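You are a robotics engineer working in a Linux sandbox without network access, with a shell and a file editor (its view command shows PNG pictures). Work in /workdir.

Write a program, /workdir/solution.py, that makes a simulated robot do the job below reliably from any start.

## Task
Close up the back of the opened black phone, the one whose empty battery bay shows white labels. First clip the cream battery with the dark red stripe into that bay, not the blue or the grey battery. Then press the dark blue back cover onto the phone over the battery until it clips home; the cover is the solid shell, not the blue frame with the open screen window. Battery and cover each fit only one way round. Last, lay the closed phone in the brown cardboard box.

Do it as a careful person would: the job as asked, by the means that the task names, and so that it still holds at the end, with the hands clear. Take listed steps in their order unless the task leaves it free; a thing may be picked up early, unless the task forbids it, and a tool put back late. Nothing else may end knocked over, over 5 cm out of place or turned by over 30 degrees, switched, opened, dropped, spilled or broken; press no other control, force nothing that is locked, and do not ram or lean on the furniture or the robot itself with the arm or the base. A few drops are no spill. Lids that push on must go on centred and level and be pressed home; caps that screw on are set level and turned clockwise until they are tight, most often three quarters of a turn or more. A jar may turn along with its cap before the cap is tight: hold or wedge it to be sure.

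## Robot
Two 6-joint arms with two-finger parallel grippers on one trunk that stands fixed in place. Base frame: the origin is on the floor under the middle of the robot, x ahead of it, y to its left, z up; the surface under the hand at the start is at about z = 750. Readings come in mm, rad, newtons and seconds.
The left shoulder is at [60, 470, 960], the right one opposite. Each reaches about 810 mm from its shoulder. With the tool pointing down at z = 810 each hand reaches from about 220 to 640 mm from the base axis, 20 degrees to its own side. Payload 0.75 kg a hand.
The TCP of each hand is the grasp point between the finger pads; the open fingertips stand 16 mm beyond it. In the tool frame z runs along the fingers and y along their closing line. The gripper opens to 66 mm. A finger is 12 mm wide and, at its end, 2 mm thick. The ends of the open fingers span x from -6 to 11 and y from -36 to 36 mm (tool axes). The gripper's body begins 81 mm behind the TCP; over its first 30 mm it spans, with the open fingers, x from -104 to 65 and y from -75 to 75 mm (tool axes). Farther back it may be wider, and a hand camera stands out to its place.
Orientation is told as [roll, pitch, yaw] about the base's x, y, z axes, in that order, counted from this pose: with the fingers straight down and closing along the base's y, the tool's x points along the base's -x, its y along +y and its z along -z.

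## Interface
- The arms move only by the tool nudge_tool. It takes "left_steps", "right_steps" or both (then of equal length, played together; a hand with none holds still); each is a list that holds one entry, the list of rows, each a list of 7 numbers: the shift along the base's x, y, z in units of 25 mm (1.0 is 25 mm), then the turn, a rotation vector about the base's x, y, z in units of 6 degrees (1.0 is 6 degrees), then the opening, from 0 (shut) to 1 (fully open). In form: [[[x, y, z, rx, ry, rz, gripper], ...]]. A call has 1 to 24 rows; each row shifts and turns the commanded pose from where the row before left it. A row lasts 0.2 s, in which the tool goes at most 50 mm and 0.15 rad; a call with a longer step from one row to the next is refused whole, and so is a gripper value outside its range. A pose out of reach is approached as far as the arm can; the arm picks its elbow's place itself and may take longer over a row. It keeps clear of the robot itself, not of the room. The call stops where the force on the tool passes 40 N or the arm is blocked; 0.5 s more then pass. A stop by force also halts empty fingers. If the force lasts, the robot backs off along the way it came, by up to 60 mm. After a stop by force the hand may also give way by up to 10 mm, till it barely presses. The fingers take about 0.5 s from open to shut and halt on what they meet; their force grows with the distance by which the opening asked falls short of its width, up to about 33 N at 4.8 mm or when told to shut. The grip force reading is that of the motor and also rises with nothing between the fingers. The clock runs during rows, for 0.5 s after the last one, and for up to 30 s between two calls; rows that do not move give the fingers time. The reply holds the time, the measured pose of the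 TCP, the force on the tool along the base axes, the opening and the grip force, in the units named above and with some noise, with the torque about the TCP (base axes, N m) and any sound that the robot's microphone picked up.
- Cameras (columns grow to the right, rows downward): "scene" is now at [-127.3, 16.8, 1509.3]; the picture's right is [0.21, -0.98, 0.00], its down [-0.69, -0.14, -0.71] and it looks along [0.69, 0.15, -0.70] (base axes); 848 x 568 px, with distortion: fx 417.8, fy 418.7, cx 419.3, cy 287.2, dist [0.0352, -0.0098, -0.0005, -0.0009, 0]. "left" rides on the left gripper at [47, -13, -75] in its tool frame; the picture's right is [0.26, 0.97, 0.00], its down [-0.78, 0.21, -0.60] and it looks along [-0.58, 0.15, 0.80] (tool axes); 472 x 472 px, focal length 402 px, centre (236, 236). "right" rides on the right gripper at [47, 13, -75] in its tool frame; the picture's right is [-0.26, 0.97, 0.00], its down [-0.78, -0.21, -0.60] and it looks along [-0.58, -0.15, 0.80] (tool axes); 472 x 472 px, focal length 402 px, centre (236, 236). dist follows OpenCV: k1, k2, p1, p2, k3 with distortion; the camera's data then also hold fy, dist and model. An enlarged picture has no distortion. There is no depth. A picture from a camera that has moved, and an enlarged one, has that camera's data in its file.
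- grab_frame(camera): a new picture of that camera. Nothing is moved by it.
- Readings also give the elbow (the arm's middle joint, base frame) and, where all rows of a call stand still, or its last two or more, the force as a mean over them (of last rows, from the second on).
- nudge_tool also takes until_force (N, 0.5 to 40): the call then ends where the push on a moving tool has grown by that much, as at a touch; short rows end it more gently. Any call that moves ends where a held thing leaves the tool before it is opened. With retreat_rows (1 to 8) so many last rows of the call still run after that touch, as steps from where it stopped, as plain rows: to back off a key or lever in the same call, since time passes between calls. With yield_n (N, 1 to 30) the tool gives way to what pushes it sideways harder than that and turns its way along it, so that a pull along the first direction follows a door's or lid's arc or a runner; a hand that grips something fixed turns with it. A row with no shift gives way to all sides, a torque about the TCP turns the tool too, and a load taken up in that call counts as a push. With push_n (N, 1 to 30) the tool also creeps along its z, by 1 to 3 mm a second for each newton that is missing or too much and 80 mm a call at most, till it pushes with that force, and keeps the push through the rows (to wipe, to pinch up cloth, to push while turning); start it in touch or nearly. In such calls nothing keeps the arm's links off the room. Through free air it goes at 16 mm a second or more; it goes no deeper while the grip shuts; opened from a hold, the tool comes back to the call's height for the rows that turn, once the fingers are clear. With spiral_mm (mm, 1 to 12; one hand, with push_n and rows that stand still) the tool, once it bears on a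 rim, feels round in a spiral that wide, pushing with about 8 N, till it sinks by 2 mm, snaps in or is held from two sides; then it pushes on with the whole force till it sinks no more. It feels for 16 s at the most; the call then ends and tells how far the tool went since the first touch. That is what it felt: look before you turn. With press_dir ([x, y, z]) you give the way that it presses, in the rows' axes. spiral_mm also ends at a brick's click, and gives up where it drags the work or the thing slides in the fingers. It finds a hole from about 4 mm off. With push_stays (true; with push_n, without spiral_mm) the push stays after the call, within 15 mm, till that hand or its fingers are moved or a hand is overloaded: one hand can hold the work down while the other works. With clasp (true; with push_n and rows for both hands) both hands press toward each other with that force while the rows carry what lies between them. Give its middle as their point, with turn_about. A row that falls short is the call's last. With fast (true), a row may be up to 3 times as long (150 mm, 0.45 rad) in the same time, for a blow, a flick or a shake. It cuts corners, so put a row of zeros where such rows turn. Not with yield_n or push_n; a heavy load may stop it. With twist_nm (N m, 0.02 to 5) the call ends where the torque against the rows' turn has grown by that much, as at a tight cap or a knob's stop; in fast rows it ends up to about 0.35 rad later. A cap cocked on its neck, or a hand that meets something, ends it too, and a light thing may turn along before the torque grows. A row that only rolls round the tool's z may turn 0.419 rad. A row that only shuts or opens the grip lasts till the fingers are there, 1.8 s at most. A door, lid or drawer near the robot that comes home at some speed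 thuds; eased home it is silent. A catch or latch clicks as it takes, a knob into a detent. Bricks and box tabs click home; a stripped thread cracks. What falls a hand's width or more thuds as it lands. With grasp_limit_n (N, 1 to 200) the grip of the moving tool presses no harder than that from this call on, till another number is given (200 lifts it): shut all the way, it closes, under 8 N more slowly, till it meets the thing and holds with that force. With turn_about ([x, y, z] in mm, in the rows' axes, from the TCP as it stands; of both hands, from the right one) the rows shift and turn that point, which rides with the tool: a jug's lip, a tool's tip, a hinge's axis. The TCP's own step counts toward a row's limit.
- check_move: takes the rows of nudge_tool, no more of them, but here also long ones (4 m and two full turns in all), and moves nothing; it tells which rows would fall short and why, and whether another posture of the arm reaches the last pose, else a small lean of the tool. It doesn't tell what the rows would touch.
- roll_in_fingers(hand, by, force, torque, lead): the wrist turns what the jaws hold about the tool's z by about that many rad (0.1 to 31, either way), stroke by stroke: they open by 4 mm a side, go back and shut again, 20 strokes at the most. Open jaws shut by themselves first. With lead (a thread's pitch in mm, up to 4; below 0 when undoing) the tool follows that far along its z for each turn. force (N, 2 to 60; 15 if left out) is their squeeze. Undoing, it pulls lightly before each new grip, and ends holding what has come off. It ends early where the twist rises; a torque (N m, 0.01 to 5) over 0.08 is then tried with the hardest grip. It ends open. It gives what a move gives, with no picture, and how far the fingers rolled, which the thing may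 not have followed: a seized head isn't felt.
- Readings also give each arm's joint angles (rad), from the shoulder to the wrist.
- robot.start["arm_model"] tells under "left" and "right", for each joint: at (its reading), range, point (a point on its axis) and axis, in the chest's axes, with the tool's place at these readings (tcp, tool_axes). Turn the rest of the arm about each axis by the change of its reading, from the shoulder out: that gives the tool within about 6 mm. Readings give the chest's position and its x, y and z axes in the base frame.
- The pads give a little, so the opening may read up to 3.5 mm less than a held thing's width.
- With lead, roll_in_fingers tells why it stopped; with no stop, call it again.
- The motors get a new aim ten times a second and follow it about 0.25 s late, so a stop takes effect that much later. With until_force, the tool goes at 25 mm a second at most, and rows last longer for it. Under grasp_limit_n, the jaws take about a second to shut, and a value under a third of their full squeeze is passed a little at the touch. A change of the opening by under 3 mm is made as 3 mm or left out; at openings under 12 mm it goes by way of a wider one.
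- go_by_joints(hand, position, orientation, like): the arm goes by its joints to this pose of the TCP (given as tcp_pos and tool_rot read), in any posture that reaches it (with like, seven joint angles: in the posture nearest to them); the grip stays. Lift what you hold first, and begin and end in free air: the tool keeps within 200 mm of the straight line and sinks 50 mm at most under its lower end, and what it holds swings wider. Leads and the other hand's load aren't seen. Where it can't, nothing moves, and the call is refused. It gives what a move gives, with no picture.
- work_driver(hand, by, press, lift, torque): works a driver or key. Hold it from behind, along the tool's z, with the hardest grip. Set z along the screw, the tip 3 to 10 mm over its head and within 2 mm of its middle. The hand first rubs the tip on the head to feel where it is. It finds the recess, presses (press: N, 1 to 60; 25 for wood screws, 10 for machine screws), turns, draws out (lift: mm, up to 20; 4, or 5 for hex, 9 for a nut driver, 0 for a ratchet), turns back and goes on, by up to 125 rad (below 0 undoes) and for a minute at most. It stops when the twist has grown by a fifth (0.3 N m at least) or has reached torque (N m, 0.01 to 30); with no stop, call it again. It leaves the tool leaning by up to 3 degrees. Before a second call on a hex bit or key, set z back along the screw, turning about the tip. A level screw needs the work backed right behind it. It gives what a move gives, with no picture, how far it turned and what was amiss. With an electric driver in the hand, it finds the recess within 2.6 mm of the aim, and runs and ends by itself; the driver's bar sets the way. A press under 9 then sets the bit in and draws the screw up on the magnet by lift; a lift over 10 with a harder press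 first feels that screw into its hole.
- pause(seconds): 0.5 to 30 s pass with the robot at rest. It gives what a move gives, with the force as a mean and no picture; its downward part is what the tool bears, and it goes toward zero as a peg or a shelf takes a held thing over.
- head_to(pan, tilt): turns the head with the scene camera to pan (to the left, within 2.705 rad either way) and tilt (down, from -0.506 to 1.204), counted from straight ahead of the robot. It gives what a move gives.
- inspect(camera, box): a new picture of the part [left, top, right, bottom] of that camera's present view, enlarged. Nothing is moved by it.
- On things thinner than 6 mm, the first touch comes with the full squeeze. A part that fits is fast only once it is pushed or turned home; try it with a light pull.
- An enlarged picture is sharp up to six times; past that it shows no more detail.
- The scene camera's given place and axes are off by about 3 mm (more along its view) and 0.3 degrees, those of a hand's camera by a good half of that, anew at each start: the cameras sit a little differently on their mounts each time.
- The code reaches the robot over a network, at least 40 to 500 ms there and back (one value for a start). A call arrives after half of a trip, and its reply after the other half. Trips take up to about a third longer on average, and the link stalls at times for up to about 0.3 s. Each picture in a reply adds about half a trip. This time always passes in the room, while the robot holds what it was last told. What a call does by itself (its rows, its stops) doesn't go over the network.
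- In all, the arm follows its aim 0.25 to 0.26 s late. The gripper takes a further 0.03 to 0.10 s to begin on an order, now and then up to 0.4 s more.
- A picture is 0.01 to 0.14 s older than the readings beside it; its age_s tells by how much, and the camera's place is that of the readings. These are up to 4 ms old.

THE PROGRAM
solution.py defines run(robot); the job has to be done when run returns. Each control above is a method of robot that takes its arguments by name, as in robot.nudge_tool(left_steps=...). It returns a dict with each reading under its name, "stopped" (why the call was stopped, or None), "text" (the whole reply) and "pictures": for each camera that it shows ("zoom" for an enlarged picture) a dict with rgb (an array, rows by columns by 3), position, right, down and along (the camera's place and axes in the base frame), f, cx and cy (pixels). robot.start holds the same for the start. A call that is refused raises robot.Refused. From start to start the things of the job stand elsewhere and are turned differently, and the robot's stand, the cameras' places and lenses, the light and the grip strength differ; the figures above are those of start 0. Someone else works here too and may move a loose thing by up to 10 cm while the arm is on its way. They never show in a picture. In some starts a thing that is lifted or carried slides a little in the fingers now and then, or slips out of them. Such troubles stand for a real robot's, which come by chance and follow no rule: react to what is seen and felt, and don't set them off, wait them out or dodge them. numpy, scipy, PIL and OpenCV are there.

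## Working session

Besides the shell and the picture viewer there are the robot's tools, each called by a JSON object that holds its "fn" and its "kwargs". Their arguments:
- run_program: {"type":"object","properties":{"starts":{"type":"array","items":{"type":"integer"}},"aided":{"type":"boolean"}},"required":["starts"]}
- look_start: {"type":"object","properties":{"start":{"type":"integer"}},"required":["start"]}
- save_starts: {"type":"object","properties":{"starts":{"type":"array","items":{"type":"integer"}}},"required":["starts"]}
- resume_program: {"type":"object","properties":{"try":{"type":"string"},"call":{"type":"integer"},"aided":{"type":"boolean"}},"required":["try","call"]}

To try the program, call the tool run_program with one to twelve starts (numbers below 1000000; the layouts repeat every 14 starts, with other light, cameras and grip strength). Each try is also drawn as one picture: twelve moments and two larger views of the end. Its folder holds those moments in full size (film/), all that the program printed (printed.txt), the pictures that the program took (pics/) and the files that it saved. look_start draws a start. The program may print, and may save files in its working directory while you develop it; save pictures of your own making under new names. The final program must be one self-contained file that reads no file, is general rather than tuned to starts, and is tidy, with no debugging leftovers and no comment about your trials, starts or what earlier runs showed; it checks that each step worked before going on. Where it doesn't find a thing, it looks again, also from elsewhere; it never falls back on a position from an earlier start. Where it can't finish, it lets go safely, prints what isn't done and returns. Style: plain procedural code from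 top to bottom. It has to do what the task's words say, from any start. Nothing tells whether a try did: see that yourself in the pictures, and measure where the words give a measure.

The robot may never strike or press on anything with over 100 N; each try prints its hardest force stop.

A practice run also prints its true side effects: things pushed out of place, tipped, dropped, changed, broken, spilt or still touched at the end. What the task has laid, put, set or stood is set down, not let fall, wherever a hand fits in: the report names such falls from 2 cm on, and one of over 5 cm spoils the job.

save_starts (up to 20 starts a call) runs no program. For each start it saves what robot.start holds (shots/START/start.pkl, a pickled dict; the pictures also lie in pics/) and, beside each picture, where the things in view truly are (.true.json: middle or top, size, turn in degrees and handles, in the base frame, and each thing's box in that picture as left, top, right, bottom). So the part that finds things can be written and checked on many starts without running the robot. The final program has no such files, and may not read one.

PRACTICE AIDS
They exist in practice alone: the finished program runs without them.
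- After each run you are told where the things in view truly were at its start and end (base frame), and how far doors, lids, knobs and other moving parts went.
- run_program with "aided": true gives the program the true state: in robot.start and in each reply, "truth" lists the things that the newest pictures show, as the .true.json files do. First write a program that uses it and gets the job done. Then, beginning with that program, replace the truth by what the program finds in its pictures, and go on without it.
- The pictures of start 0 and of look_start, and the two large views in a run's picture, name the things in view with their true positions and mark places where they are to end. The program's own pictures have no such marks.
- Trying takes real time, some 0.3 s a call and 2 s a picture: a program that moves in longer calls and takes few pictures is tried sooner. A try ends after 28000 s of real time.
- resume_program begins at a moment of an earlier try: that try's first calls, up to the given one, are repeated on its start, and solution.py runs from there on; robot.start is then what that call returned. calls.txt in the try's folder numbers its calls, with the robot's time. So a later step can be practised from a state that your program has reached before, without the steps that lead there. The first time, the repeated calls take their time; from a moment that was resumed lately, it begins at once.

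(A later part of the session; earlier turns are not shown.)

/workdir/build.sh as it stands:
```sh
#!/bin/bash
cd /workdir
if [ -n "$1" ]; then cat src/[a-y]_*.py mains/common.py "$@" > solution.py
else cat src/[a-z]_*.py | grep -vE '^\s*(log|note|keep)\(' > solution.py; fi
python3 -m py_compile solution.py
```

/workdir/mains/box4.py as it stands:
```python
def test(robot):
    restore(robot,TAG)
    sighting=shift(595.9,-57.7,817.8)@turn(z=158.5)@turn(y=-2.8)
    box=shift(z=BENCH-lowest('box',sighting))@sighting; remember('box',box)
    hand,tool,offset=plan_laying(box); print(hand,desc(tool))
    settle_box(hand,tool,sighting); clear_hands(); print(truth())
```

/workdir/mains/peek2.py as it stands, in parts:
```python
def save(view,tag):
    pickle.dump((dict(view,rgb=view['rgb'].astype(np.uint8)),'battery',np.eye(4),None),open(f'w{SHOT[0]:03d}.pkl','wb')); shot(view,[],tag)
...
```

```bash
cd /workdir && cut -c1-150 runs/078_start67/out.txt; echo "TAG=('077_start123',278)" > tmp/cfg.py; ./build.sh mains/box4.py tmp/cfg.py
```

```text
right [575.  -62.2 782.9] rpy [-180.   -34.    68.6]
  [0] #308 box [589.9 -62.9 821.8] rpy [  9.1  -0.8 -22.9] body:0.98 
   settle 60 [-7.2 -3.8  4.7]
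   settle 25 [2.9 0.4 6.1]
   settle 18 [7.5 4.4 4.4]
   settle 11 [5.9 3.1 4.1]
   BYSTANDER box for repaired phones # 316 [588. -58. 794. -22.] -> [588. -56. 788. -22.]
   settle 4 [6.9 3.  6. ]
   BYSTANDER box for repaired phones # 317 [588. -56. 788. -22.] -> [588. -56. 784. -21.]
   settle -3 [-7.5 -4.7  6.9]
   settle -10 [7.8 3.4 8.1]
   BYSTANDER box for repaired phones # 319 [588. -56. 784. -21.] -> [588. -55. 780. -21.]
   settle -17 [ 5.8  4.  12.4]
   settle -24 [-14.7  -8.4  20.5]
   BYSTANDER box for repaired phones # 321 [588. -55. 780. -21.] -> [587. -58. 780. -23.]
  [1] #326 box [586.6 -59.  812.7] rpy [  0.2  -0.1 156.8] body:0.94 
TRUTH phone[570, -63, 759] yaw -113 tilt 1 cover[570, -63, 762] yaw -113 tilt 1 battery[561, -83, 761] yaw -112 tilt 1
```

{"fn": "resume_program", "kwargs": {"try": "077_start123", "call": 278, "aided": true}}

```text
start 123: the program ran to its end; ended at 523 s after 21 calls; force stops 0; side effects: none; picture: runs/079_start123/film.png
truly, at the start (base frame, mm): opened keypad phone middle [358.0, -21.0, 756.0], turned 92.0 degrees; box for repaired phones top [593.0, -57.0, 758.0], turned -21.0 degrees; phone back cover middle [400.0, 100.0, 781.0], turned 90.0 degrees; solder wire spool middle [416.0, 100.0, 763.0], turned 90.0 degrees; hot air station flex middle [513.0, 67.0, 758.0]; grey phone battery middle [545.0, 150.0, 753.0], turned 172.0 degrees; hot air station plug middle [510.0, 300.0, 783.0], turned 90.0 degrees; blue phone battery middle [605.0, 125.0, 753.0], turned -160.0 degrees; cream phone battery middle [400.0, -150.0, 788.0], turned 90.0 degrees; small transformer middle [404.0, -151.0, 767.0], turned 90.0 degrees; box for repaired phones middle [594.0, -57.0, 785.0],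 turned -21.0 degrees; charging hub plug middle [510.0, 397.0, 783.0], turned 90.0 degrees; hot air heat knob middle [469.0, -302.0, 808.0], turned to -0.0 degrees (shut -120.0, open 120.0); green flux lid middle [330.0, 430.0, 771.0], turned 90.0 degrees; hot air switch middle [474.0, -345.0, 807.0], turned to 12.0 degrees (shut 12.0, open -12.0); flux jar middle [330.0, 430.0, 762.0], turned 90.0 degrees
truly, at the end (base frame, mm): opened keypad phone middle [581.0, -56.0, 763.0], turned -22.0 degrees; box for repaired phones top [586.0, -55.0, 757.0], turned -21.0 degrees; green flux lid middle [330.0, 430.0, 771.0], turned 90.0 degrees; flux jar middle [330.0, 430.0, 762.0], turned 90.0 degrees; hot air heat knob middle [469.0, -302.0, 808.0], turned to -0.0 degrees (shut -120.0, open 120.0); hot air switch middle [474.0, -345.0, 807.0], turned to 12.0 degrees (shut 12.0, open -12.0); small transformer middle [405.0, -150.0, 767.0], turned 90.0 degrees; hot air station plug middle [510.0, 300.0, 783.0], turned 90.0 degrees; parts tray middle [330.0, 550.0, 759.0], turned 90.0 degrees; charging hub plug middle [510.0, 397.0, 783.0], turned 90.0 degrees; hot air station middle [545.0, -316.0, 817.0], turned -90.0 degrees; solder wire spool middle [416.0, 100.0, 763.0], turned 90.0 degrees; hot air handpiece middle [584.0, -238.0, 795.0], turned -180.0 degrees; grey phone battery middle [545.0, 150.0, 753.0], turned 172.0 degrees; soldering station plug middle [510.0, 591.0, 783.0], turned 90.0 degrees; hot air cradle middle [593.0, -238.0, 780.0], turned 90.0 degrees
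truly, parts that move: hot air heat knob turns from -120 (shut) to 120 (open) degrees: -0 at the start, -0 to -0 on the way, -0 at the end; hot air switch turns from 12 (shut) to -12 (open) degrees: 12 at the start, 12 to 12 on the way, 12 at the end
```

```bash
cd /workdir && cut -c1-150 runs/079_start123/out.txt
```

```text
right [575.  -62.2 782.9] rpy [-180.   -34.    68.6]
  [0] #282 box [597.2 -60.4 821.9] rpy [  7.9  -1.  -23. ] body:0.91 
   settle 60 [5.7 3.  5.2]
   settle 25 [ 1.3 -0.5  4.4]
   settle 18 [-3.3 -1.6  4.4]
   settle 11 [6.7 2.4 4.7]
   settle 4 [5.1 3.7 4.6]
   BYSTANDER box for repaired phones # 291 [585. -58. 792. -23.] -> [586. -55. 783. -21.]
   settle -3 [0.5 0.4 7. ]
   settle -10 [-13.9  -7.6  12.4]
   settle -17 [ 8.8  2.9 15.1]
  [1] #298 box [595.7 -55.9 818.9] rpy [ -1.5  -1.  158.9] body:0.97 
TRUTH phone[581, -56, 763] yaw -112 tilt 3 cover[581, -56, 767] yaw -112 tilt 3 battery[573, -77, 765] yaw -111 tilt 3
```

```bash
cd /workdir && ./build.sh && python3 lint.py; wc -l solution.py; ls runs | tail -5
```

```text
unused top: ['run']
long lines []
functions 145
1691 solution.py
077_start67
077_start83
077_start88
078_start67
079_start123
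```

{"fn": "run_program", "kwargs": {"starts": [124,125,126,127,128,129,130,131,132,133,134,137]}}

```text
start 124: the program ran to its end; ended at 435 s after 299 calls; force stops 0; side effects: none; picture: runs/080_start124/film.png
truly, at the start (base frame, mm): opened keypad phone middle [297.0, 64.0, 756.0], turned 76.0 degrees; box for repaired phones top [535.0, 0.0, 752.0], turned 96.0 degrees; cream phone battery middle [350.0, -100.0, 788.0], turned 90.0 degrees; hot air station plug middle [460.0, 350.0, 783.0], turned 90.0 degrees; hot air heat knob middle [419.0, -252.0, 808.0], turned to -0.0 degrees (shut -120.0, open 120.0); small transformer middle [354.0, -101.0, 767.0], turned 90.0 degrees; phone back cover middle [350.0, 150.0, 781.0], turned 90.0 degrees; grey phone battery middle [495.0, 200.0, 753.0], turned 172.0 degrees; solder wire spool middle [366.0, 150.0, 763.0], turned 90.0 degrees; hot air station middle [495.0, -266.0, 817.0], turned -90.0 degrees; hot air station flex middle [463.0, 118.0, 757.0]; charging hub plug middle [460.0, 447.0, 783.0], turned 90.0 degrees; blue phone battery middle [555.0, 175.0, 753.0], turned -160.0 degrees; hot air handpiece middle [534.0, -188.0, 795.0], turned -180.0 degrees; cream socket adaptor middle [689.0, 233.0, 841.0], turned 80.0 degrees; hot air cradle middle [543.0, -188.0, 780.0], turned 90.0 degrees
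truly, at the end (base frame, mm): opened keypad phone middle [519.0, 27.0, 759.0], turned -87.0 degrees; box for repaired phones top [535.0, 2.0, 752.0], turned 96.0 degrees; hot air switch middle [424.0, -295.0, 807.0], turned to 12.0 degrees (shut 12.0, open -12.0); hot air heat knob middle [419.0, -252.0, 808.0], turned to -0.0 degrees (shut -120.0, open 120.0); green flux lid middle [280.0, 480.0, 771.0], turned 90.0 degrees; flux jar middle [280.0, 480.0, 762.0], turned 90.0 degrees; hot air station plug middle [460.0, 350.0, 783.0], turned 90.0 degrees; solder wire spool middle [366.0, 150.0, 763.0], turned 90.0 degrees; hot air station middle [495.0, -266.0, 817.0], turned -90.0 degrees; small transformer middle [354.0, -100.0, 767.0], turned 90.0 degrees; parts tray middle [280.0, 600.0, 759.0], turned 90.0 degrees; grey phone battery middle [495.0, 200.0, 753.0], turned 172.0 degrees; hot air station flex middle [463.0, 118.0, 757.0]; hot air handpiece middle [534.0, -188.0, 795.0], turned -180.0 degrees; hot air cradle middle [543.0, -188.0, 780.0], turned 90.0 degrees; blue phone battery middle [555.0, 175.0, 753.0], turned -160.0 degrees
truly, parts that move: hot air heat knob turns from -120 (shut) to 120 (open) degrees: -0 at the start, -0 to -0 on the way, -0 at the end; hot air switch turns from 12 (shut) to -12 (open) degrees: 12 at the start, 12 to 12 on the way, 12 at the end
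Trouble while trying to clip the battery into the phone: the battery did not clip in
Done.

start 125: the program ran to its end; ended at 588 s after 288 calls; force stops 0; side effects: none; picture: runs/080_start125/film.png
truly, at the start (base frame, mm): opened keypad phone middle [330.0, 14.0, 756.0], turned 89.0 degrees; box for repaired phones top [505.0, 11.0, 757.0], turned -87.0 degrees; cream phone battery middle [350.0, -50.0, 788.0], turned 90.0 degrees; small transformer middle [354.0, -51.0, 767.0], turned 90.0 degrees; hot air heat knob middle [419.0, -202.0, 808.0], turned to -0.0 degrees (shut -120.0, open 120.0); hot air switch middle [424.0, -245.0, 807.0], turned to 12.0 degrees (shut 12.0, open -12.0); phone back cover middle [350.0, 200.0, 781.0], turned 90.0 degrees; hot air station middle [495.0, -216.0, 817.0], turned -90.0 degrees; solder wire spool middle [366.0, 200.0, 763.0], turned 90.0 degrees; box for repaired phones middle [506.0, 11.0, 785.0], turned -87.0 degrees; hot air station plug middle [460.0, 400.0, 783.0], turned 90.0 degrees; hot air handpiece middle [534.0, -138.0, 795.0], turned -180.0 degrees; hot air station flex middle [465.0, 167.0, 760.0]; grey phone battery middle [495.0, 250.0, 753.0], turned 172.0 degrees; hot air cradle middle [543.0, -138.0, 780.0], turned 90.0 degrees; blue phone battery middle [555.0, 225.0, 753.0], turned -160.0 degrees
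truly, at the end (base frame, mm): opened keypad phone middle [499.0, 25.0, 762.0], turned -87.0 degrees; box for repaired phones top [504.0, 11.0, 756.0], turned -87.0 degrees; hot air switch middle [424.0, -245.0, 807.0], turned to 12.0 degrees (shut 12.0, open -12.0); solder wire spool middle [366.0, 200.0, 763.0], turned 90.0 degrees; hot air heat knob middle [419.0, -202.0, 808.0], turned to -0.0 degrees (shut -120.0, open 120.0); green flux lid middle [280.0, 530.0, 771.0], turned 90.0 degrees; hot air station plug middle [460.0, 400.0, 783.0], turned 90.0 degrees; flux jar middle [280.0, 530.0, 762.0], turned 90.0 degrees; hot air station middle [495.0, -216.0, 817.0], turned -90.0 degrees; charging hub plug middle [460.0, 497.0, 783.0], turned 90.0 degrees; grey phone battery middle [495.0, 250.0, 753.0], turned 172.0 degrees; hot air station flex middle [464.0, 167.0, 759.0]; small transformer middle [354.0, -50.0, 767.0], turned 90.0 degrees; black phone charger middle [460.0, 594.0, 792.0], turned 90.0 degrees; parts tray middle [280.0, 650.0, 759.0], turned 90.0 degrees; blue phone battery middle [555.0, 225.0, 753.0], turned -160.0 degrees
truly, parts that move: hot air heat knob turns from -120 (shut) to 120 (open) degrees: -0 at the start, -0 to -0 on the way, -0 at the end; hot air switch turns from 12 (shut) to -12 (open) degrees: 12 at the start, 12 to 12 on the way, 12 at the end
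Trouble while trying to press the back cover home: the left arm was stopped: stopped in row 11 (left hand): the held thing left the tool; the commanded pose is now the measured one
Trouble while trying to lay the phone in the box: the left arm was stopped: stopped in row 6 (left hand): the held thing left the tool; the commanded pose is now the measured one
Trouble while trying to lay the phone in the box: the closed phone lay awkwardly for the left hand
Done.

start 126: the program ran to its end; ended at 633 s after 380 calls; force stops 0; side effects: none; picture: runs/080_start126/film.png
truly, at the start (base frame, mm): opened keypad phone middle [353.0, 26.0, 756.0], turned 151.0 degrees; box for repaired phones top [549.0, 42.0, 752.0], turned -176.0 degrees; phone back cover middle [350.0, 150.0, 781.0], turned 90.0 degrees; cream phone battery middle [350.0, -100.0, 788.0], turned 90.0 degrees; solder wire spool middle [366.0, 150.0, 763.0], turned 90.0 degrees; hot air heat knob middle [419.0, -252.0, 808.0], turned to -0.0 degrees (shut -120.0, open 120.0); small transformer middle [354.0, -101.0, 767.0], turned 90.0 degrees; hot air switch middle [424.0, -295.0, 807.0], turned to 12.0 degrees (shut 12.0, open -12.0); hot air station middle [495.0, -266.0, 817.0], turned -90.0 degrees; hot air station flex middle [463.0, 118.0, 757.0]; grey phone battery middle [495.0, 200.0, 753.0], turned 172.0 degrees; hot air handpiece middle [534.0, -188.0, 795.0], turned -180.0 degrees; hot air station plug middle [460.0, 350.0, 783.0], turned 90.0 degrees; box for repaired phones middle [549.0, 42.0, 780.0], turned -176.0 degrees; hot air cradle middle [543.0, -188.0, 780.0], turned 90.0 degrees; blue phone battery middle [555.0, 175.0, 753.0], turned -160.0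 degrees
truly, at the end (base frame, mm): opened keypad phone middle [536.0, 33.0, 759.0], turned -99.0 degrees; box for repaired phones top [548.0, 41.0, 752.0], turned -176.0 degrees; hot air switch middle [424.0, -295.0, 807.0], turned to 12.0 degrees (shut 12.0, open -12.0); hot air heat knob middle [419.0, -252.0, 808.0], turned to -0.0 degrees (shut -120.0, open 120.0); green flux lid middle [280.0, 480.0, 771.0], turned 90.0 degrees; flux jar middle [280.0, 480.0, 762.0], turned 90.0 degrees; hot air station plug middle [460.0, 350.0, 783.0], turned 90.0 degrees; solder wire spool middle [366.0, 150.0, 763.0], turned 90.0 degrees; hot air station middle [495.0, -266.0, 817.0], turned -90.0 degrees; charging hub plug middle [460.0, 447.0, 783.0], turned 90.0 degrees; small transformer middle [354.0, -100.0, 767.0], turned 90.0 degrees; parts tray middle [280.0, 600.0, 759.0], turned 90.0 degrees; grey phone battery middle [495.0, 200.0, 753.0], turned 172.0 degrees; hot air station flex middle [463.0, 118.0, 757.0]; hot air handpiece middle [534.0, -188.0, 795.0], turned -180.0 degrees; hot air cradle middle [543.0, -188.0, 780.0], turned 90.0 degrees
truly, parts that move: hot air heat knob turns from -120 (shut) to 120 (open) degrees: -0 at the start, -0 to -0 on the way, -0 at the end; hot air switch turns from 12 (shut) to -12 (open) degrees: 12 at the start, 12 to 12 on the way, 12 at the end
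Trouble while trying to clip the battery into the phone: the right arm was stopped: stopped in row 5 (right hand): the held thing left the tool; the commanded pose is now the measured one
Trouble while trying to clip the battery into the phone: the right arm was stopped: stopped in row 6 (right hand): the held thing left the tool; the commanded pose is now the measured one
Trouble while trying to clip the battery into the phone: the battery did not clip in
Trouble while trying to press the back cover home: the left arm was stopped: stopped in row 14 (left hand): the held thing left the tool; the commanded pose is now the measured one
Trouble while trying to press the back cover home: the left arm was stopped: stopped in row 6 (left hand): the held thing left the tool; the commanded pose is now the measured one
Done.

start 127: the program ran to its end; ended at 459 s after 272 calls; force stops 0; side effects: none; picture: runs/080_start127/film.png
truly, at the start (base frame, mm): opened keypad phone middle [285.0, 116.0, 756.0], turned 105.0 degrees; box for repaired phones top [615.0, 85.0, 752.0], turned 90.0 degrees; cream phone battery middle [400.0, -50.0, 788.0], turned 90.0 degrees; hot air station plug middle [510.0, 400.0, 783.0], turned 90.0 degrees; small transformer middle [405.0, -50.0, 767.0], turned 90.0 degrees; phone back cover middle [400.0, 200.0, 781.0], turned 90.0 degrees; hot air heat knob middle [469.0, -202.0, 808.0], turned to -0.0 degrees (shut -120.0, open 120.0); charging hub plug middle [510.0, 497.0, 783.0], turned 90.0 degrees; solder wire spool middle [415.0, 200.0, 763.0], turned 90.0 degrees; grey phone battery middle [545.0, 250.0, 753.0], turned 172.0 degrees; hot air switch middle [474.0, -245.0, 807.0], turned to 12.0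 degrees (shut 12.0, open -12.0); green flux lid middle [330.0, 530.0, 771.0], turned 90.0 degrees; hot air station middle [545.0, -216.0, 817.0], turned -90.0 degrees; hot air station flex middle [513.0, 168.0, 757.0]; flux jar middle [330.0, 530.0, 762.0], turned 90.0 degrees; black phone charger middle [510.0, 594.0, 792.0], turned 90.0 degrees
truly, at the end (base frame, mm): opened keypad phone middle [615.0, 110.0, 759.0], turned -90.0 degrees; box for repaired phones top [613.0, 85.0, 752.0], turned 90.0 degrees; hot air switch middle [474.0, -245.0, 807.0], turned to 12.0 degrees (shut 12.0, open -12.0); solder wire spool middle [415.0, 200.0, 763.0], turned 90.0 degrees; green flux lid middle [330.0, 530.0, 771.0], turned 90.0 degrees; hot air heat knob middle [469.0, -202.0, 808.0], turned to -0.0 degrees (shut -120.0, open 120.0); flux jar middle [330.0, 530.0, 762.0], turned 90.0 degrees; hot air station plug middle [510.0, 400.0, 783.0], turned 90.0 degrees; hot air station middle [545.0, -216.0, 817.0], turned -90.0 degrees; charging hub plug middle [510.0, 497.0, 783.0], turned 90.0 degrees; small transformer middle [405.0, -50.0, 767.0], turned 90.0 degrees; grey phone battery middle [545.0, 250.0, 753.0], turned 172.0 degrees; hot air station flex middle [513.0, 168.0, 757.0]; parts tray middle [330.0, 650.0, 759.0], turned 90.0 degrees; black phone charger middle [510.0, 594.0, 792.0], turned 90.0 degrees; blue phone battery middle [605.0, 225.0, 753.0], turned -160.0 degrees
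truly, parts that move: hot air heat knob turns from -120 (shut) to 120 (open) degrees: -0 at the start, -0 to -0 on the way, -0 at the end; hot air switch turns from 12 (shut) to -12 (open) degrees: 12 at the start, 12 to 12 on the way, 12 at the end; tweezer leg turns from 0 (shut) to 3 (open) degrees: -0 at the start, -0 to -0 on the way, -0 at the end
Trouble while trying to press the back cover home: the left arm was stopped: stopped in row 4 (left hand): the held thing left the tool; the commanded pose is now the measured one
Trouble while trying to lay the phone in the box: the left arm was stopped: stopped in row 5 (left hand): the held thing left the tool; the commanded pose is now the measured one
Trouble while trying to lay the phone in the box: the left arm was stopped: stopped in row 4 (left hand): the held thing left the tool; the commanded pose is now the measured one
Done.

start 128: the program ran to its end; ended at 505 s after 274 calls; force stops 0; side effects: none; picture: runs/080_start128/film.png
truly, at the start (base frame, mm): opened keypad phone middle [311.0, -18.0, 756.0], turned 81.0 degrees; box for repaired phones top [557.0, -44.0, 752.0], turned -10.0 degrees; cream phone battery middle [350.0, -100.0, 788.0], turned 90.0 degrees; small transformer middle [355.0, -100.0, 767.0], turned 90.0 degrees; hot air heat knob middle [419.0, -252.0, 808.0], turned to -0.0 degrees (shut -120.0, open 120.0); hot air switch middle [424.0, -295.0, 807.0], turned to 12.0 degrees (shut 12.0, open -12.0); hot air station middle [495.0, -266.0, 817.0], turned -90.0 degrees; hot air handpiece middle [534.0, -188.0, 795.0], turned -180.0 degrees; phone back cover middle [350.0, 150.0, 781.0], turned 90.0 degrees; hot air cradle middle [543.0,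 -188.0, 780.0], turned 90.0 degrees; solder wire spool middle [365.0, 150.0, 763.0], turned 90.0 degrees; box for repaired phones middle [557.0, -44.0, 780.0], turned -10.0 degrees; hot air station flex middle [463.0, 118.0, 757.0]; grey phone battery middle [495.0, 200.0, 753.0], turned 172.0 degrees; hot air station plug middle [460.0, 350.0, 783.0], turned 90.0 degrees; blue phone battery middle [555.0, 175.0, 753.0], turned -160.0 degrees
truly, at the end (base frame, mm): opened keypad phone middle [547.0, -40.0, 759.0], turned 90.0 degrees; box for repaired phones top [556.0, -45.0, 752.0], turned -10.0 degrees; hot air switch middle [424.0, -295.0, 807.0], turned to 12.0 degrees (shut 12.0, open -12.0); green flux lid middle [280.0, 480.0, 771.0], turned 90.0 degrees; hot air heat knob middle [419.0, -252.0, 808.0], turned to -0.0 degrees (shut -120.0, open 120.0); flux jar middle [280.0, 480.0, 762.0], turned 90.0 degrees; hot air station plug middle [460.0, 350.0, 783.0], turned 90.0 degrees; solder wire spool middle [365.0, 150.0, 763.0], turned 90.0 degrees; hot air station middle [495.0, -266.0, 817.0], turned -90.0 degrees; small transformer middle [355.0, -100.0, 767.0], turned 90.0 degrees; parts tray middle [280.0, 600.0, 759.0], turned 90.0 degrees; grey phone battery middle [495.0, 200.0, 753.0], turned 172.0 degrees; hot air station flex middle [463.0, 118.0, 757.0]; hot air handpiece middle [534.0, -188.0, 795.0], turned -180.0 degrees; hot air cradle middle [543.0, -188.0, 780.0], turned 90.0 degrees; blue phone battery middle [555.0, 175.0, 753.0], turned -160.0 degrees
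truly, parts that move: hot air heat knob turns from -120 (shut) to 120 (open) degrees: -0 at the start, -0 to -0 on the way, -0 at the end; hot air switch turns from 12 (shut) to -12 (open) degrees: 12 at the start, 12 to 12 on the way, 12 at the end
Trouble while trying to clip the battery into the phone: the battery did not clip in
Done.

start 129: the program ran to its end; ended at 373 s after 213 calls; force stops 0; side effects: none; picture: runs/080_start129/film.png
truly, at the start (base frame, mm): opened keypad phone middle [313.0, 17.0, 756.0], turned 64.0 degrees; box for repaired phones top [581.0, -29.0, 752.0], turned 102.0 degrees; phone back cover middle [350.0, 150.0, 781.0], turned 90.0 degrees; solder wire spool middle [366.0, 150.0, 763.0], turned 90.0 degrees; hot air station flex middle [463.0, 118.0, 757.0]; cream phone battery middle [350.0, -100.0, 788.0], turned 90.0 degrees; grey phone battery middle [495.0, 200.0, 753.0], turned 172.0 degrees; small transformer middle [354.0, -101.0, 767.0], turned 90.0 degrees; hot air station plug middle [460.0, 350.0, 783.0], turned 90.0 degrees; hot air heat knob middle [419.0, -252.0, 808.0], turned to -0.0 degrees (shut -120.0, open 120.0); blue phone battery middle [555.0, 175.0, 753.0], turned -160.0 degrees; hot air switch middle [424.0, -295.0, 807.0], turned to 12.0 degrees (shut 12.0, open -12.0); hot air station middle [495.0, -266.0, 817.0], turned -90.0 degrees; box for repaired phones middle [581.0, -29.0, 780.0], turned 102.0 degrees; charging hub plug middle [460.0, 447.0, 783.0], turned 90.0 degrees; hot air handpiece middle [534.0, -188.0, 795.0], turned -180.0 degrees
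truly, at the end (base frame, mm): opened keypad phone middle [583.0, -51.0, 759.0], turned 105.0 degrees; box for repaired phones top [580.0, -29.0, 752.0], turned 102.0 degrees; hot air switch middle [424.0, -295.0, 807.0], turned to 12.0 degrees (shut 12.0, open -12.0); green flux lid middle [280.0, 480.0, 771.0], turned 90.0 degrees; hot air heat knob middle [419.0, -252.0, 808.0], turned to -0.0 degrees (shut -120.0, open 120.0); flux jar middle [280.0, 480.0, 762.0], turned 90.0 degrees; hot air station plug middle [460.0, 350.0, 783.0], turned 90.0 degrees; solder wire spool middle [366.0, 150.0, 763.0], turned 90.0 degrees; hot air station middle [495.0, -266.0, 817.0], turned -90.0 degrees; small transformer middle [354.0, -100.0, 767.0], turned 90.0 degrees; parts tray middle [280.0, 600.0, 759.0], turned 90.0 degrees; grey phone battery middle [495.0, 200.0, 753.0], turned 172.0 degrees; hot air station flex middle [463.0, 118.0, 757.0]; hot air handpiece middle [534.0, -188.0, 795.0], turned -180.0 degrees; hot air cradle middle [543.0, -188.0, 780.0], turned 90.0 degrees; blue phone battery middle [555.0, 175.0, 753.0], turned -160.0 degrees
truly, parts that move: hot air heat knob turns from -120 (shut) to 120 (open) degrees: -0 at the start, -0 to -0 on the way, -0 at the end; hot air switch turns from 12 (shut) to -12 (open) degrees: 12 at the start, 12 to 12 on the way, 12 at the end; meter hold button slides from 0 (shut) to 2 (open) mm: -0 at the start, -0 to -0 on the way, -0 at the end
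Done.

start 130: the program ran to its end; ended at 306 s after 193 calls; force stops 0; side effects: none; picture: runs/080_start130/film.png
truly, at the start (base frame, mm): opened keypad phone middle [313.0, 2.0, 756.0], turned 72.0 degrees; box for repaired phones top [520.0, -27.0, 758.0], turned 76.0 degrees; hot air heat knob middle [419.0, -252.0, 808.0], turned to -0.0 degrees (shut -120.0, open 120.0); cream phone battery middle [350.0, -100.0, 788.0], turned 90.0 degrees; hot air switch middle [424.0, -295.0, 807.0], turned to 12.0 degrees (shut 12.0, open -12.0); hot air station middle [495.0, -266.0, 817.0], turned -90.0 degrees; small transformer middle [354.0, -101.0, 767.0], turned 90.0 degrees; hot air handpiece middle [534.0, -188.0, 795.0], turned -180.0 degrees; hot air cradle middle [543.0, -188.0, 780.0], turned 90.0 degrees; phone back cover middle [350.0, 150.0, 781.0], turned 90.0 degrees; box for repaired phones middle [522.0, -28.0, 785.0], turned 76.0 degrees; solder wire spool middle [366.0, 150.0, 763.0], turned 90.0 degrees; hot air station flex middle [462.0, 116.0, 758.0]; grey phone battery middle [495.0, 200.0, 753.0], turned 172.0 degrees; hot air station plug middle [460.0, 350.0, 783.0], turned 90.0 degrees; glue cap middle [717.0, -108.0, 766.0], turned 90.0 degrees
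truly, at the end (base frame, mm): opened keypad phone middle [537.0, -42.0, 761.0], turned -16.0 degrees; box for repaired phones top [521.0, -27.0, 756.0], turned 75.0 degrees; hot air switch middle [424.0, -295.0, 807.0], turned to 12.0 degrees (shut 12.0, open -12.0); green flux lid middle [280.0, 480.0, 771.0], turned 90.0 degrees; hot air heat knob middle [419.0, -252.0, 808.0], turned to -0.0 degrees (shut -120.0, open 120.0); flux jar middle [280.0, 480.0, 762.0], turned 90.0 degrees; hot air station plug middle [460.0, 350.0, 783.0], turned 90.0 degrees; solder wire spool middle [366.0, 150.0, 763.0], turned 90.0 degrees; hot air station middle [495.0, -266.0, 817.0], turned -90.0 degrees; charging hub plug middle [460.0, 447.0, 783.0], turned 90.0 degrees; small transformer middle [355.0, -100.0, 767.0], turned 90.0 degrees; parts tray middle [280.0, 600.0, 759.0], turned 90.0 degrees; grey phone battery middle [495.0, 200.0, 753.0], turned 172.0 degrees; hot air station flex middle [463.0, 115.0, 759.0]; hot air handpiece middle [534.0, -188.0, 795.0], turned -180.0 degrees; hot air cradle middle [543.0, -188.0, 780.0], turned 90.0 degrees
truly, parts that move: hot air heat knob turns from -120 (shut) to 120 (open) degrees: -0 at the start, -0 to -0 on the way, -0 at the end; hot air switch turns from 12 (shut) to -12 (open) degrees: 12 at the start, 12 to 12 on the way, 12 at the end
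Done.

start 131: the program ran to its end; ended at 857 s after 465 calls; force stops 0; side effects: none; picture: runs/080_start131/film.png
truly, at the start (base frame, mm): opened keypad phone middle [358.0, -4.0, 756.0], turned 58.0 degrees; box for repaired phones top [532.0, -66.0, 752.0], turned 85.0 degrees; phone back cover middle [350.0, 100.0, 781.0], turned 90.0 degrees; cream phone battery middle [350.0, -150.0, 788.0], turned 90.0 degrees; solder wire spool middle [366.0, 100.0, 763.0], turned 90.0 degrees; small transformer middle [354.0, -151.0, 767.0], turned 90.0 degrees; hot air heat knob middle [419.0, -302.0, 808.0], turned to -0.0 degrees (shut -120.0, open 120.0); hot air station flex middle [463.0, 68.0, 757.0]; grey phone battery middle [495.0, 150.0, 753.0], turned 172.0 degrees; hot air switch middle [424.0, -345.0, 807.0], turned to 12.0 degrees (shut 12.0, open -12.0); hot air station plug middle [460.0, 300.0, 783.0], turned 90.0 degrees; hot air station middle [495.0, -316.0, 817.0], turned -90.0 degrees; hot air handpiece middle [534.0, -238.0, 795.0], turned -180.0 degrees; blue phone battery middle [555.0, 125.0, 753.0], turned -160.0 degrees; box for repaired phones middle [532.0, -66.0, 780.0], turned 85.0 degrees; hot air cradle middle [543.0, -238.0, 780.0], turned 90.0 degrees
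truly, at the end (base frame, mm): opened keypad phone middle [533.0, -78.0, 759.0], turned 89.0 degrees; box for repaired phones top [532.0, -66.0, 752.0], turned 85.0 degrees; green flux lid middle [280.0, 430.0, 771.0], turned 90.0 degrees; flux jar middle [280.0, 430.0, 762.0], turned 90.0 degrees; hot air heat knob middle [419.0, -302.0, 808.0], turned to -0.0 degrees (shut -120.0, open 120.0); hot air switch middle [424.0, -345.0, 807.0], turned to 12.0 degrees (shut 12.0, open -12.0); hot air station plug middle [460.0, 300.0, 783.0], turned 90.0 degrees; charging hub plug middle [460.0, 397.0, 783.0], turned 90.0 degrees; hot air station middle [495.0, -316.0, 817.0], turned -90.0 degrees; small transformer middle [354.0, -151.0, 767.0], turned 90.0 degrees; parts tray middle [280.0, 550.0, 759.0], turned 90.0 degrees; black phone charger middle [460.0, 494.0, 792.0], turned 90.0 degrees; solder wire spool middle [368.0, 98.0, 763.0], turned 95.0 degrees; hot air handpiece middle [534.0, -238.0, 795.0], turned -180.0 degrees; grey phone battery middle [495.0, 150.0, 753.0], turned 172.0 degrees; hot air cradle middle [543.0, -238.0, 780.0], turned 90.0 degrees
truly, parts that move: hot air heat knob turns from -120 (shut) to 120 (open) degrees: -0 at the start, -0 to -0 on the way, -0 at the end; hot air switch turns from 12 (shut) to -12 (open) degrees: 12 at the start, 12 to 12 on the way, 12 at the end
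Trouble while trying to clip the battery into the phone: the right arm was stopped: stopped in row 8 (right hand): the held thing left the tool; the commanded pose is now the measured one
Trouble while trying to clip the battery into the phone: the right arm was stopped: stopped in row 12 (right hand): the held thing left the tool; the commanded pose is now the measured one
Trouble while trying to press the back cover home: the left arm was stopped: stopped in row 9 (left hand): the held thing left the tool; the commanded pose is now the measured one
Done.

start 132: the program ran to its end; ended at 356 s after 196 calls; force stops 0; side effects: none; picture: runs/080_start132/film.png
truly, at the start (base frame, mm): opened keypad phone middle [278.0, 25.0, 756.0], turned -129.0 degrees; box for repaired phones top [575.0, -22.0, 752.0], turned -77.0 degrees; cream phone battery middle [350.0, -100.0, 788.0], turned 90.0 degrees; small transformer middle [354.0, -101.0, 767.0], turned 90.0 degrees; phone back cover middle [350.0, 150.0, 781.0], turned 90.0 degrees; hot air heat knob middle [419.0, -252.0, 808.0], turned to -0.0 degrees (shut -120.0, open 120.0); solder wire spool middle [366.0, 150.0, 763.0], turned 90.0 degrees; hot air station plug middle [460.0, 350.0, 783.0], turned 90.0 degrees; hot air switch middle [424.0, -295.0, 807.0], turned to 12.0 degrees (shut 12.0, open -12.0); hot air station middle [495.0, -266.0, 817.0], turned -90.0 degrees; grey phone battery middle [495.0, 200.0, 753.0], turned 172.0 degrees; hot air station flex middle [463.0, 118.0, 757.0]; hot air handpiece middle [534.0, -188.0, 795.0], turned -180.0 degrees; blue phone battery middle [555.0, 175.0, 753.0], turned -160.0 degrees; charging hub plug middle [460.0,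 447.0, 783.0], turned 90.0 degrees; hot air cradle middle [543.0, -188.0, 780.0], turned 90.0 degrees
truly, at the end (base frame, mm): opened keypad phone middle [572.0, -38.0, 759.0], turned 107.0 degrees; box for repaired phones top [574.0, -22.0, 752.0], turned -77.0 degrees; hot air switch middle [424.0, -295.0, 807.0], turned to 12.0 degrees (shut 12.0, open -12.0); hot air heat knob middle [419.0, -252.0, 808.0], turned to -0.0 degrees (shut -120.0, open 120.0); green flux lid middle [280.0, 480.0, 771.0], turned 90.0 degrees; flux jar middle [280.0, 480.0, 762.0], turned 90.0 degrees; hot air station plug middle [460.0, 350.0, 783.0], turned 90.0 degrees; hot air station middle [495.0, -266.0, 817.0], turned -90.0 degrees; solder wire spool middle [366.0, 150.0, 763.0], turned 90.0 degrees; small transformer middle [354.0, -100.0, 767.0], turned 90.0 degrees; parts tray middle [280.0, 600.0, 759.0], turned 90.0 degrees; grey phone battery middle [495.0, 200.0, 753.0], turned 172.0 degrees; hot air station flex middle [463.0, 118.0, 757.0]; hot air handpiece middle [534.0, -188.0, 795.0], turned -180.0 degrees; hot air cradle middle [543.0, -188.0, 780.0], turned 90.0 degrees; blue phone battery middle [555.0, 175.0, 753.0], turned -160.0 degrees
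truly, parts that move: hot air heat knob turns from -120 (shut) to 120 (open) degrees: -0 at the start, -0 to -0 on the way, -0 at the end; hot air switch turns from 12 (shut) to -12 (open) degrees: 12 at the start, 12 to 12 on the way, 12 at the end
Done.

start 133: the program ran to its end; ended at 732 s after 415 calls; force stops 0; side effects: none; picture: runs/080_start133/film.png
truly, at the start (base frame, mm): opened keypad phone middle [319.0, 0.0, 756.0], turned -130.0 degrees; box for repaired phones top [554.0, 12.0, 752.0], turned -3.0 degrees; cream phone battery middle [350.0, -100.0, 788.0], turned 90.0 degrees; small transformer middle [355.0, -100.0, 767.0], turned 90.0 degrees; hot air heat knob middle [419.0, -252.0, 808.0], turned to -0.0 degrees (shut -120.0, open 120.0); phone back cover middle [350.0, 150.0, 781.0], turned 90.0 degrees; solder wire spool middle [365.0, 150.0, 763.0], turned 90.0 degrees; hot air switch middle [424.0, -295.0, 807.0], turned to 12.0 degrees (shut 12.0, open -12.0); hot air station middle [495.0, -266.0, 817.0], turned -90.0 degrees; hot air station plug middle [460.0, 350.0, 783.0], turned 90.0 degrees; hot air handpiece middle [534.0, -188.0, 795.0], turned -180.0 degrees; hot air station flex middle [463.0, 118.0, 757.0]; grey phone battery middle [495.0, 200.0, 753.0], turned 172.0 degrees; hot air cradle middle [543.0, -188.0, 780.0], turned 90.0 degrees; box for repaired phones middle [554.0, 12.0, 780.0], turned -3.0 degrees; blue phone battery middle [555.0, 175.0, 753.0], turned -160.0 degrees
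truly, at the end (base frame, mm): opened keypad phone middle [552.0, 14.0, 759.0], turned -99.0 degrees; box for repaired phones top [553.0, 12.0, 752.0], turned -3.0 degrees; hot air switch middle [424.0, -295.0, 807.0], turned to 12.0 degrees (shut 12.0, open -12.0); hot air heat knob middle [419.0, -252.0, 808.0], turned to -0.0 degrees (shut -120.0, open 120.0); green flux lid middle [280.0, 480.0, 771.0], turned 90.0 degrees; flux jar middle [280.0, 480.0, 762.0], turned 90.0 degrees; hot air station plug middle [460.0, 350.0, 783.0], turned 90.0 degrees; solder wire spool middle [365.0, 150.0, 763.0], turned 90.0 degrees; hot air station middle [495.0, -266.0, 817.0], turned -90.0 degrees; charging hub plug middle [460.0, 447.0, 783.0], turned 90.0 degrees; small transformer middle [355.0, -100.0, 767.0], turned 90.0 degrees; parts tray middle [280.0, 600.0, 759.0], turned 90.0 degrees; grey phone battery middle [495.0, 200.0, 753.0], turned 172.0 degrees; hot air station flex middle [463.0, 118.0, 757.0]; hot air handpiece middle [534.0, -188.0, 795.0], turned -180.0 degrees; hot air cradle middle [543.0, -188.0, 780.0], turned 90.0 degrees
truly, parts that move: hot air heat knob turns from -120 (shut) to 120 (open) degrees: -0 at the start, -0 to -0 on the way, -0 at the end; hot air switch turns from 12 (shut) to -12 (open) degrees: 12 at the start, 12 to 12 on the way, 12 at the end
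Trouble while trying to press the back cover home: the cover did not clip in
Trouble while trying to press the back cover home: the cover did not clip in
Trouble while trying to press the back cover home: the right arm was stopped: stopped in row 1 (right hand): the held thing left the tool; the commanded pose is now the measured one
Done.

start 134: the program ran to its end; ended at 388 s after 207 calls; force stops 0; side effects: none; picture: runs/080_start134/film.png
truly, at the start (base frame, mm): opened keypad phone middle [268.0, -12.0, 756.0], turned 107.0 degrees; box for repaired phones top [574.0, -39.0, 752.0], turned 174.0 degrees; cream phone battery middle [350.0, -150.0, 788.0], turned 90.0 degrees; hot air heat knob middle [419.0, -302.0, 808.0], turned to -0.0 degrees (shut -120.0, open 120.0); small transformer middle [354.0, -151.0, 767.0], turned 90.0 degrees; phone back cover middle [350.0, 100.0, 781.0], turned 90.0 degrees; hot air switch middle [424.0, -345.0, 807.0], turned to 12.0 degrees (shut 12.0, open -12.0); hot air station middle [495.0, -316.0, 817.0], turned -90.0 degrees; solder wire spool middle [366.0, 100.0, 763.0], turned 90.0 degrees; hot air handpiece middle [534.0, -238.0, 795.0], turned -180.0 degrees; hot air cradle middle [543.0, -238.0, 780.0], turned 90.0 degrees; hot air station flex middle [463.0, 68.0, 757.0]; grey phone battery middle [495.0, 150.0, 753.0], turned 172.0 degrees; hot air station plug middle [460.0, 300.0, 783.0], turned 90.0 degrees; box for repaired phones middle [574.0, -39.0, 780.0], turned 174.0 degrees; blue phone battery middle [555.0, 125.0, 753.0], turned -160.0 degrees
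truly, at the end (base frame, mm): opened keypad phone middle [558.0, -31.0, 759.0], turned 95.0 degrees; box for repaired phones top [573.0, -39.0, 752.0], turned 174.0 degrees; green flux lid middle [280.0, 430.0, 771.0], turned 90.0 degrees; flux jar middle [280.0, 430.0, 762.0], turned 90.0 degrees; hot air heat knob middle [419.0, -302.0, 808.0], turned to -0.0 degrees (shut -120.0, open 120.0); hot air switch middle [424.0, -345.0, 807.0], turned to 12.0 degrees (shut 12.0, open -12.0); hot air station plug middle [460.0, 300.0, 783.0], turned 90.0 degrees; charging hub plug middle [460.0, 397.0, 783.0], turned 90.0 degrees; hot air station middle [495.0, -316.0, 817.0], turned -90.0 degrees; small transformer middle [354.0, -150.0, 767.0], turned 90.0 degrees; parts tray middle [280.0, 550.0, 759.0], turned 90.0 degrees; black phone charger middle [460.0, 494.0, 792.0], turned 90.0 degrees; solder wire spool middle [366.0, 100.0, 763.0], turned 90.0 degrees; hot air handpiece middle [534.0, -238.0, 795.0], turned -180.0 degrees; grey phone battery middle [495.0, 150.0, 753.0], turned 172.0 degrees; hot air cradle middle [543.0, -238.0, 780.0], turned 90.0 degrees
truly, parts that move: hot air heat knob turns from -120 (shut) to 120 (open) degrees: -0 at the start, -0 to -0 on the way, -0 at the end; hot air switch turns from 12 (shut) to -12 (open) degrees: 12 at the start, 12 to 12 on the way, 12 at the end
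Done.

start 137: the program ran to its end; ended at 364 s after 218 calls; force stops 0; side effects: none; picture: runs/080_start137/film.png
truly, at the start (base frame, mm): opened keypad phone middle [358.0, -21.0, 756.0], turned 92.0 degrees; box for repaired phones top [593.0, -57.0, 758.0], turned -21.0 degrees; cream phone battery middle [400.0, -150.0, 788.0], turned 90.0 degrees; small transformer middle [404.0, -151.0, 767.0], turned 90.0 degrees; phone back cover middle [400.0, 100.0, 781.0], turned 90.0 degrees; hot air heat knob middle [469.0, -302.0, 808.0], turned to -0.0 degrees (shut -120.0, open 120.0); solder wire spool middle [416.0, 100.0, 763.0], turned 90.0 degrees; hot air switch middle [474.0, -345.0, 807.0], turned to 12.0 degrees (shut 12.0, open -12.0); hot air station middle [545.0, -316.0, 817.0], turned -90.0 degrees; hot air station flex middle [513.0, 67.0, 758.0]; hot air handpiece middle [584.0, -238.0, 795.0], turned -180.0 degrees; box for repaired phones middle [594.0, -57.0, 785.0], turned -21.0 degrees; hot air cradle middle [593.0, -238.0, 780.0], turned 90.0 degrees; grey phone battery middle [545.0, 150.0, 753.0], turned 172.0 degrees; hot air station plug middle [510.0, 300.0, 783.0], turned 90.0 degrees
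truly, at the end (base frame, mm): opened keypad phone middle [575.0, -56.0, 766.0], turned -20.0 degrees; box for repaired phones top [593.0, -58.0, 760.0], turned -22.0 degrees; green flux lid middle [330.0, 430.0, 771.0], turned 90.0 degrees; flux jar middle [330.0, 430.0, 762.0], turned 90.0 degrees; hot air heat knob middle [469.0, -302.0, 808.0], turned to -0.0 degrees (shut -120.0, open 120.0); hot air switch middle [474.0, -345.0, 807.0], turned to 12.0 degrees (shut 12.0, open -12.0); small transformer middle [404.0, -150.0, 767.0], turned 90.0 degrees; hot air station plug middle [510.0, 300.0, 783.0], turned 90.0 degrees; parts tray middle [330.0, 550.0, 759.0], turned 90.0 degrees; charging hub plug middle [510.0, 397.0, 783.0], turned 90.0 degrees; hot air station middle [545.0, -316.0, 817.0], turned -90.0 degrees; solder wire spool middle [416.0, 100.0, 763.0], turned 90.0 degrees; hot air handpiece middle [584.0, -238.0, 795.0], turned -180.0 degrees; grey phone battery middle [545.0, 150.0, 753.0], turned 172.0 degrees; hot air cradle middle [593.0, -238.0, 780.0], turned 90.0 degrees; hot air station flex middle [516.0, 59.0, 762.0]
truly, parts that move: hot air heat knob turns from -120 (shut) to 120 (open) degrees: -0 at the start, -0 to -0 on the way, -0 at the end; hot air switch turns from 12 (shut) to -12 (open) degrees: 12 at the start, 12 to 12 on the way, 12 at the end
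Done.
```

View /workdir/runs/080_start137/film.png

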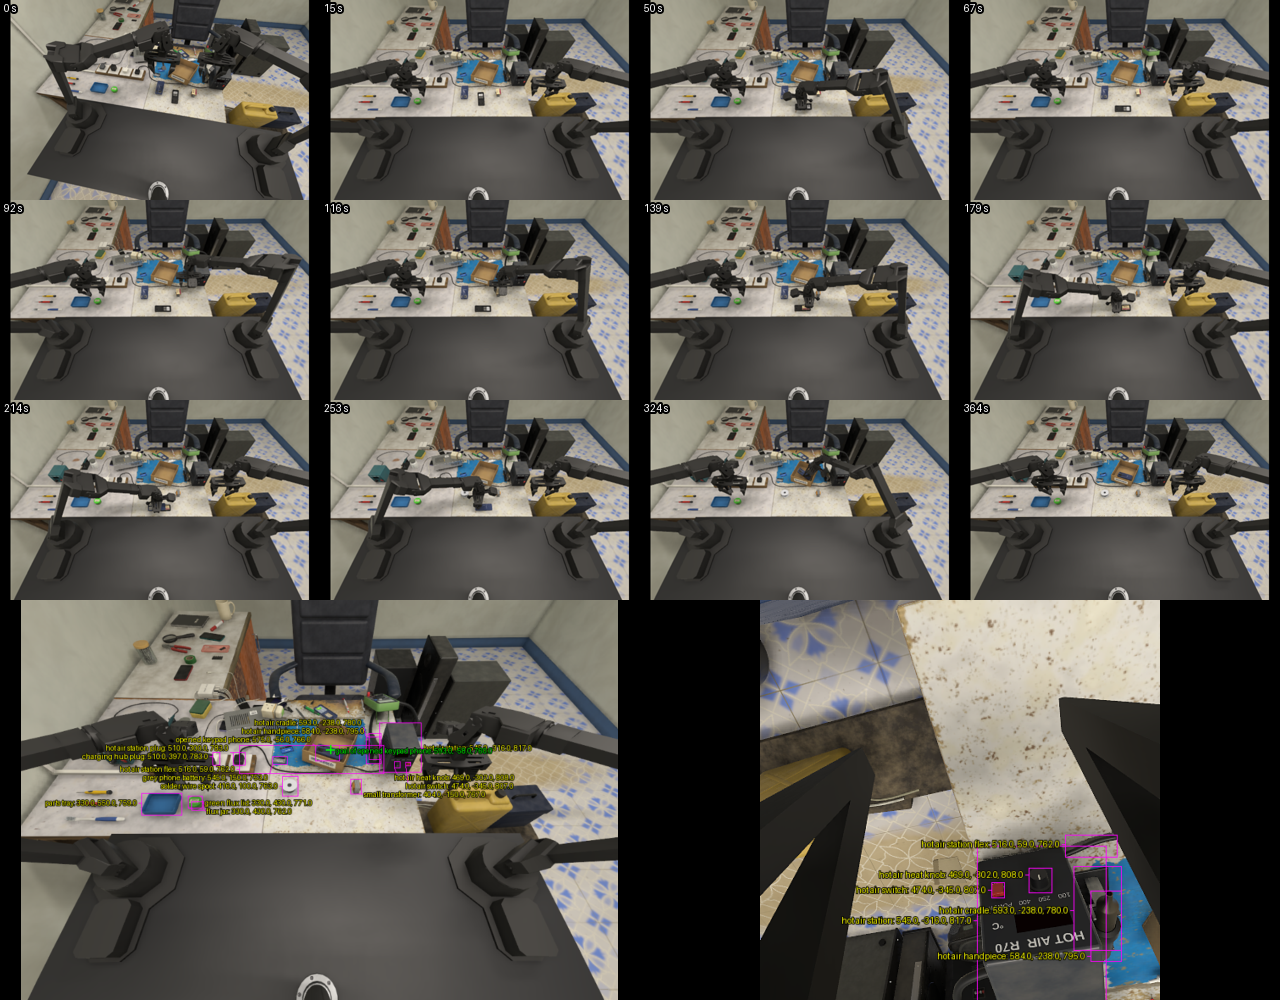

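```bash
cd /workdir && cp solution.py tmp/final_ctx13a.py && ls runs/080_start137 runs/080_start137/film; ls runs/080_start137/pics | tail -12
```

```text
runs/080_start137:
calls.txt
film
film.png
pics
printed.txt
solution.py

runs/080_start137/film:
00_0s.png
01_15s.png
02_50s.png
03_67s.png
04_92s.png
05_116s.png
06_139s.png
07_179s.png
08_214s.png
09_253s.png
10_324s.png
11_364s.png
236_right.json
236_right.png
238_right.json
238_right.png
240_right.json
240_right.png
242_right.json
242_right.png
246_right.json
246_right.png
253_zoom.json
253_zoom.png
```

```bash
cd /workdir && cat > /tmp/m.py <<'E'
import glob, sys
from PIL import Image, ImageDraw
run=sys.argv[1]
ds=sorted(glob.glob(f'runs/{run}_start*'))
W=400
im=Image.new('RGB',(W*4,W*((len(ds)+3)//4)))
for i,d in enumerate(ds):
    z=sorted(glob.glob(d+'/pics/*_zoom.png'))[-1]
    a=Image.open(z).convert('RGB'); a.thumbnail((W,W))
    ImageDraw.Draw(a).text((4,4),d.split('_')[-1]+' '+z.split('/')[-1],fill=(255,255,0))
    im.paste(a,(W*(i%4),W*(i//4)))
im.save(f'tmp/ends_{run}.png')
E
python3 /tmp/m.py 080
```

```text
(no output)
```

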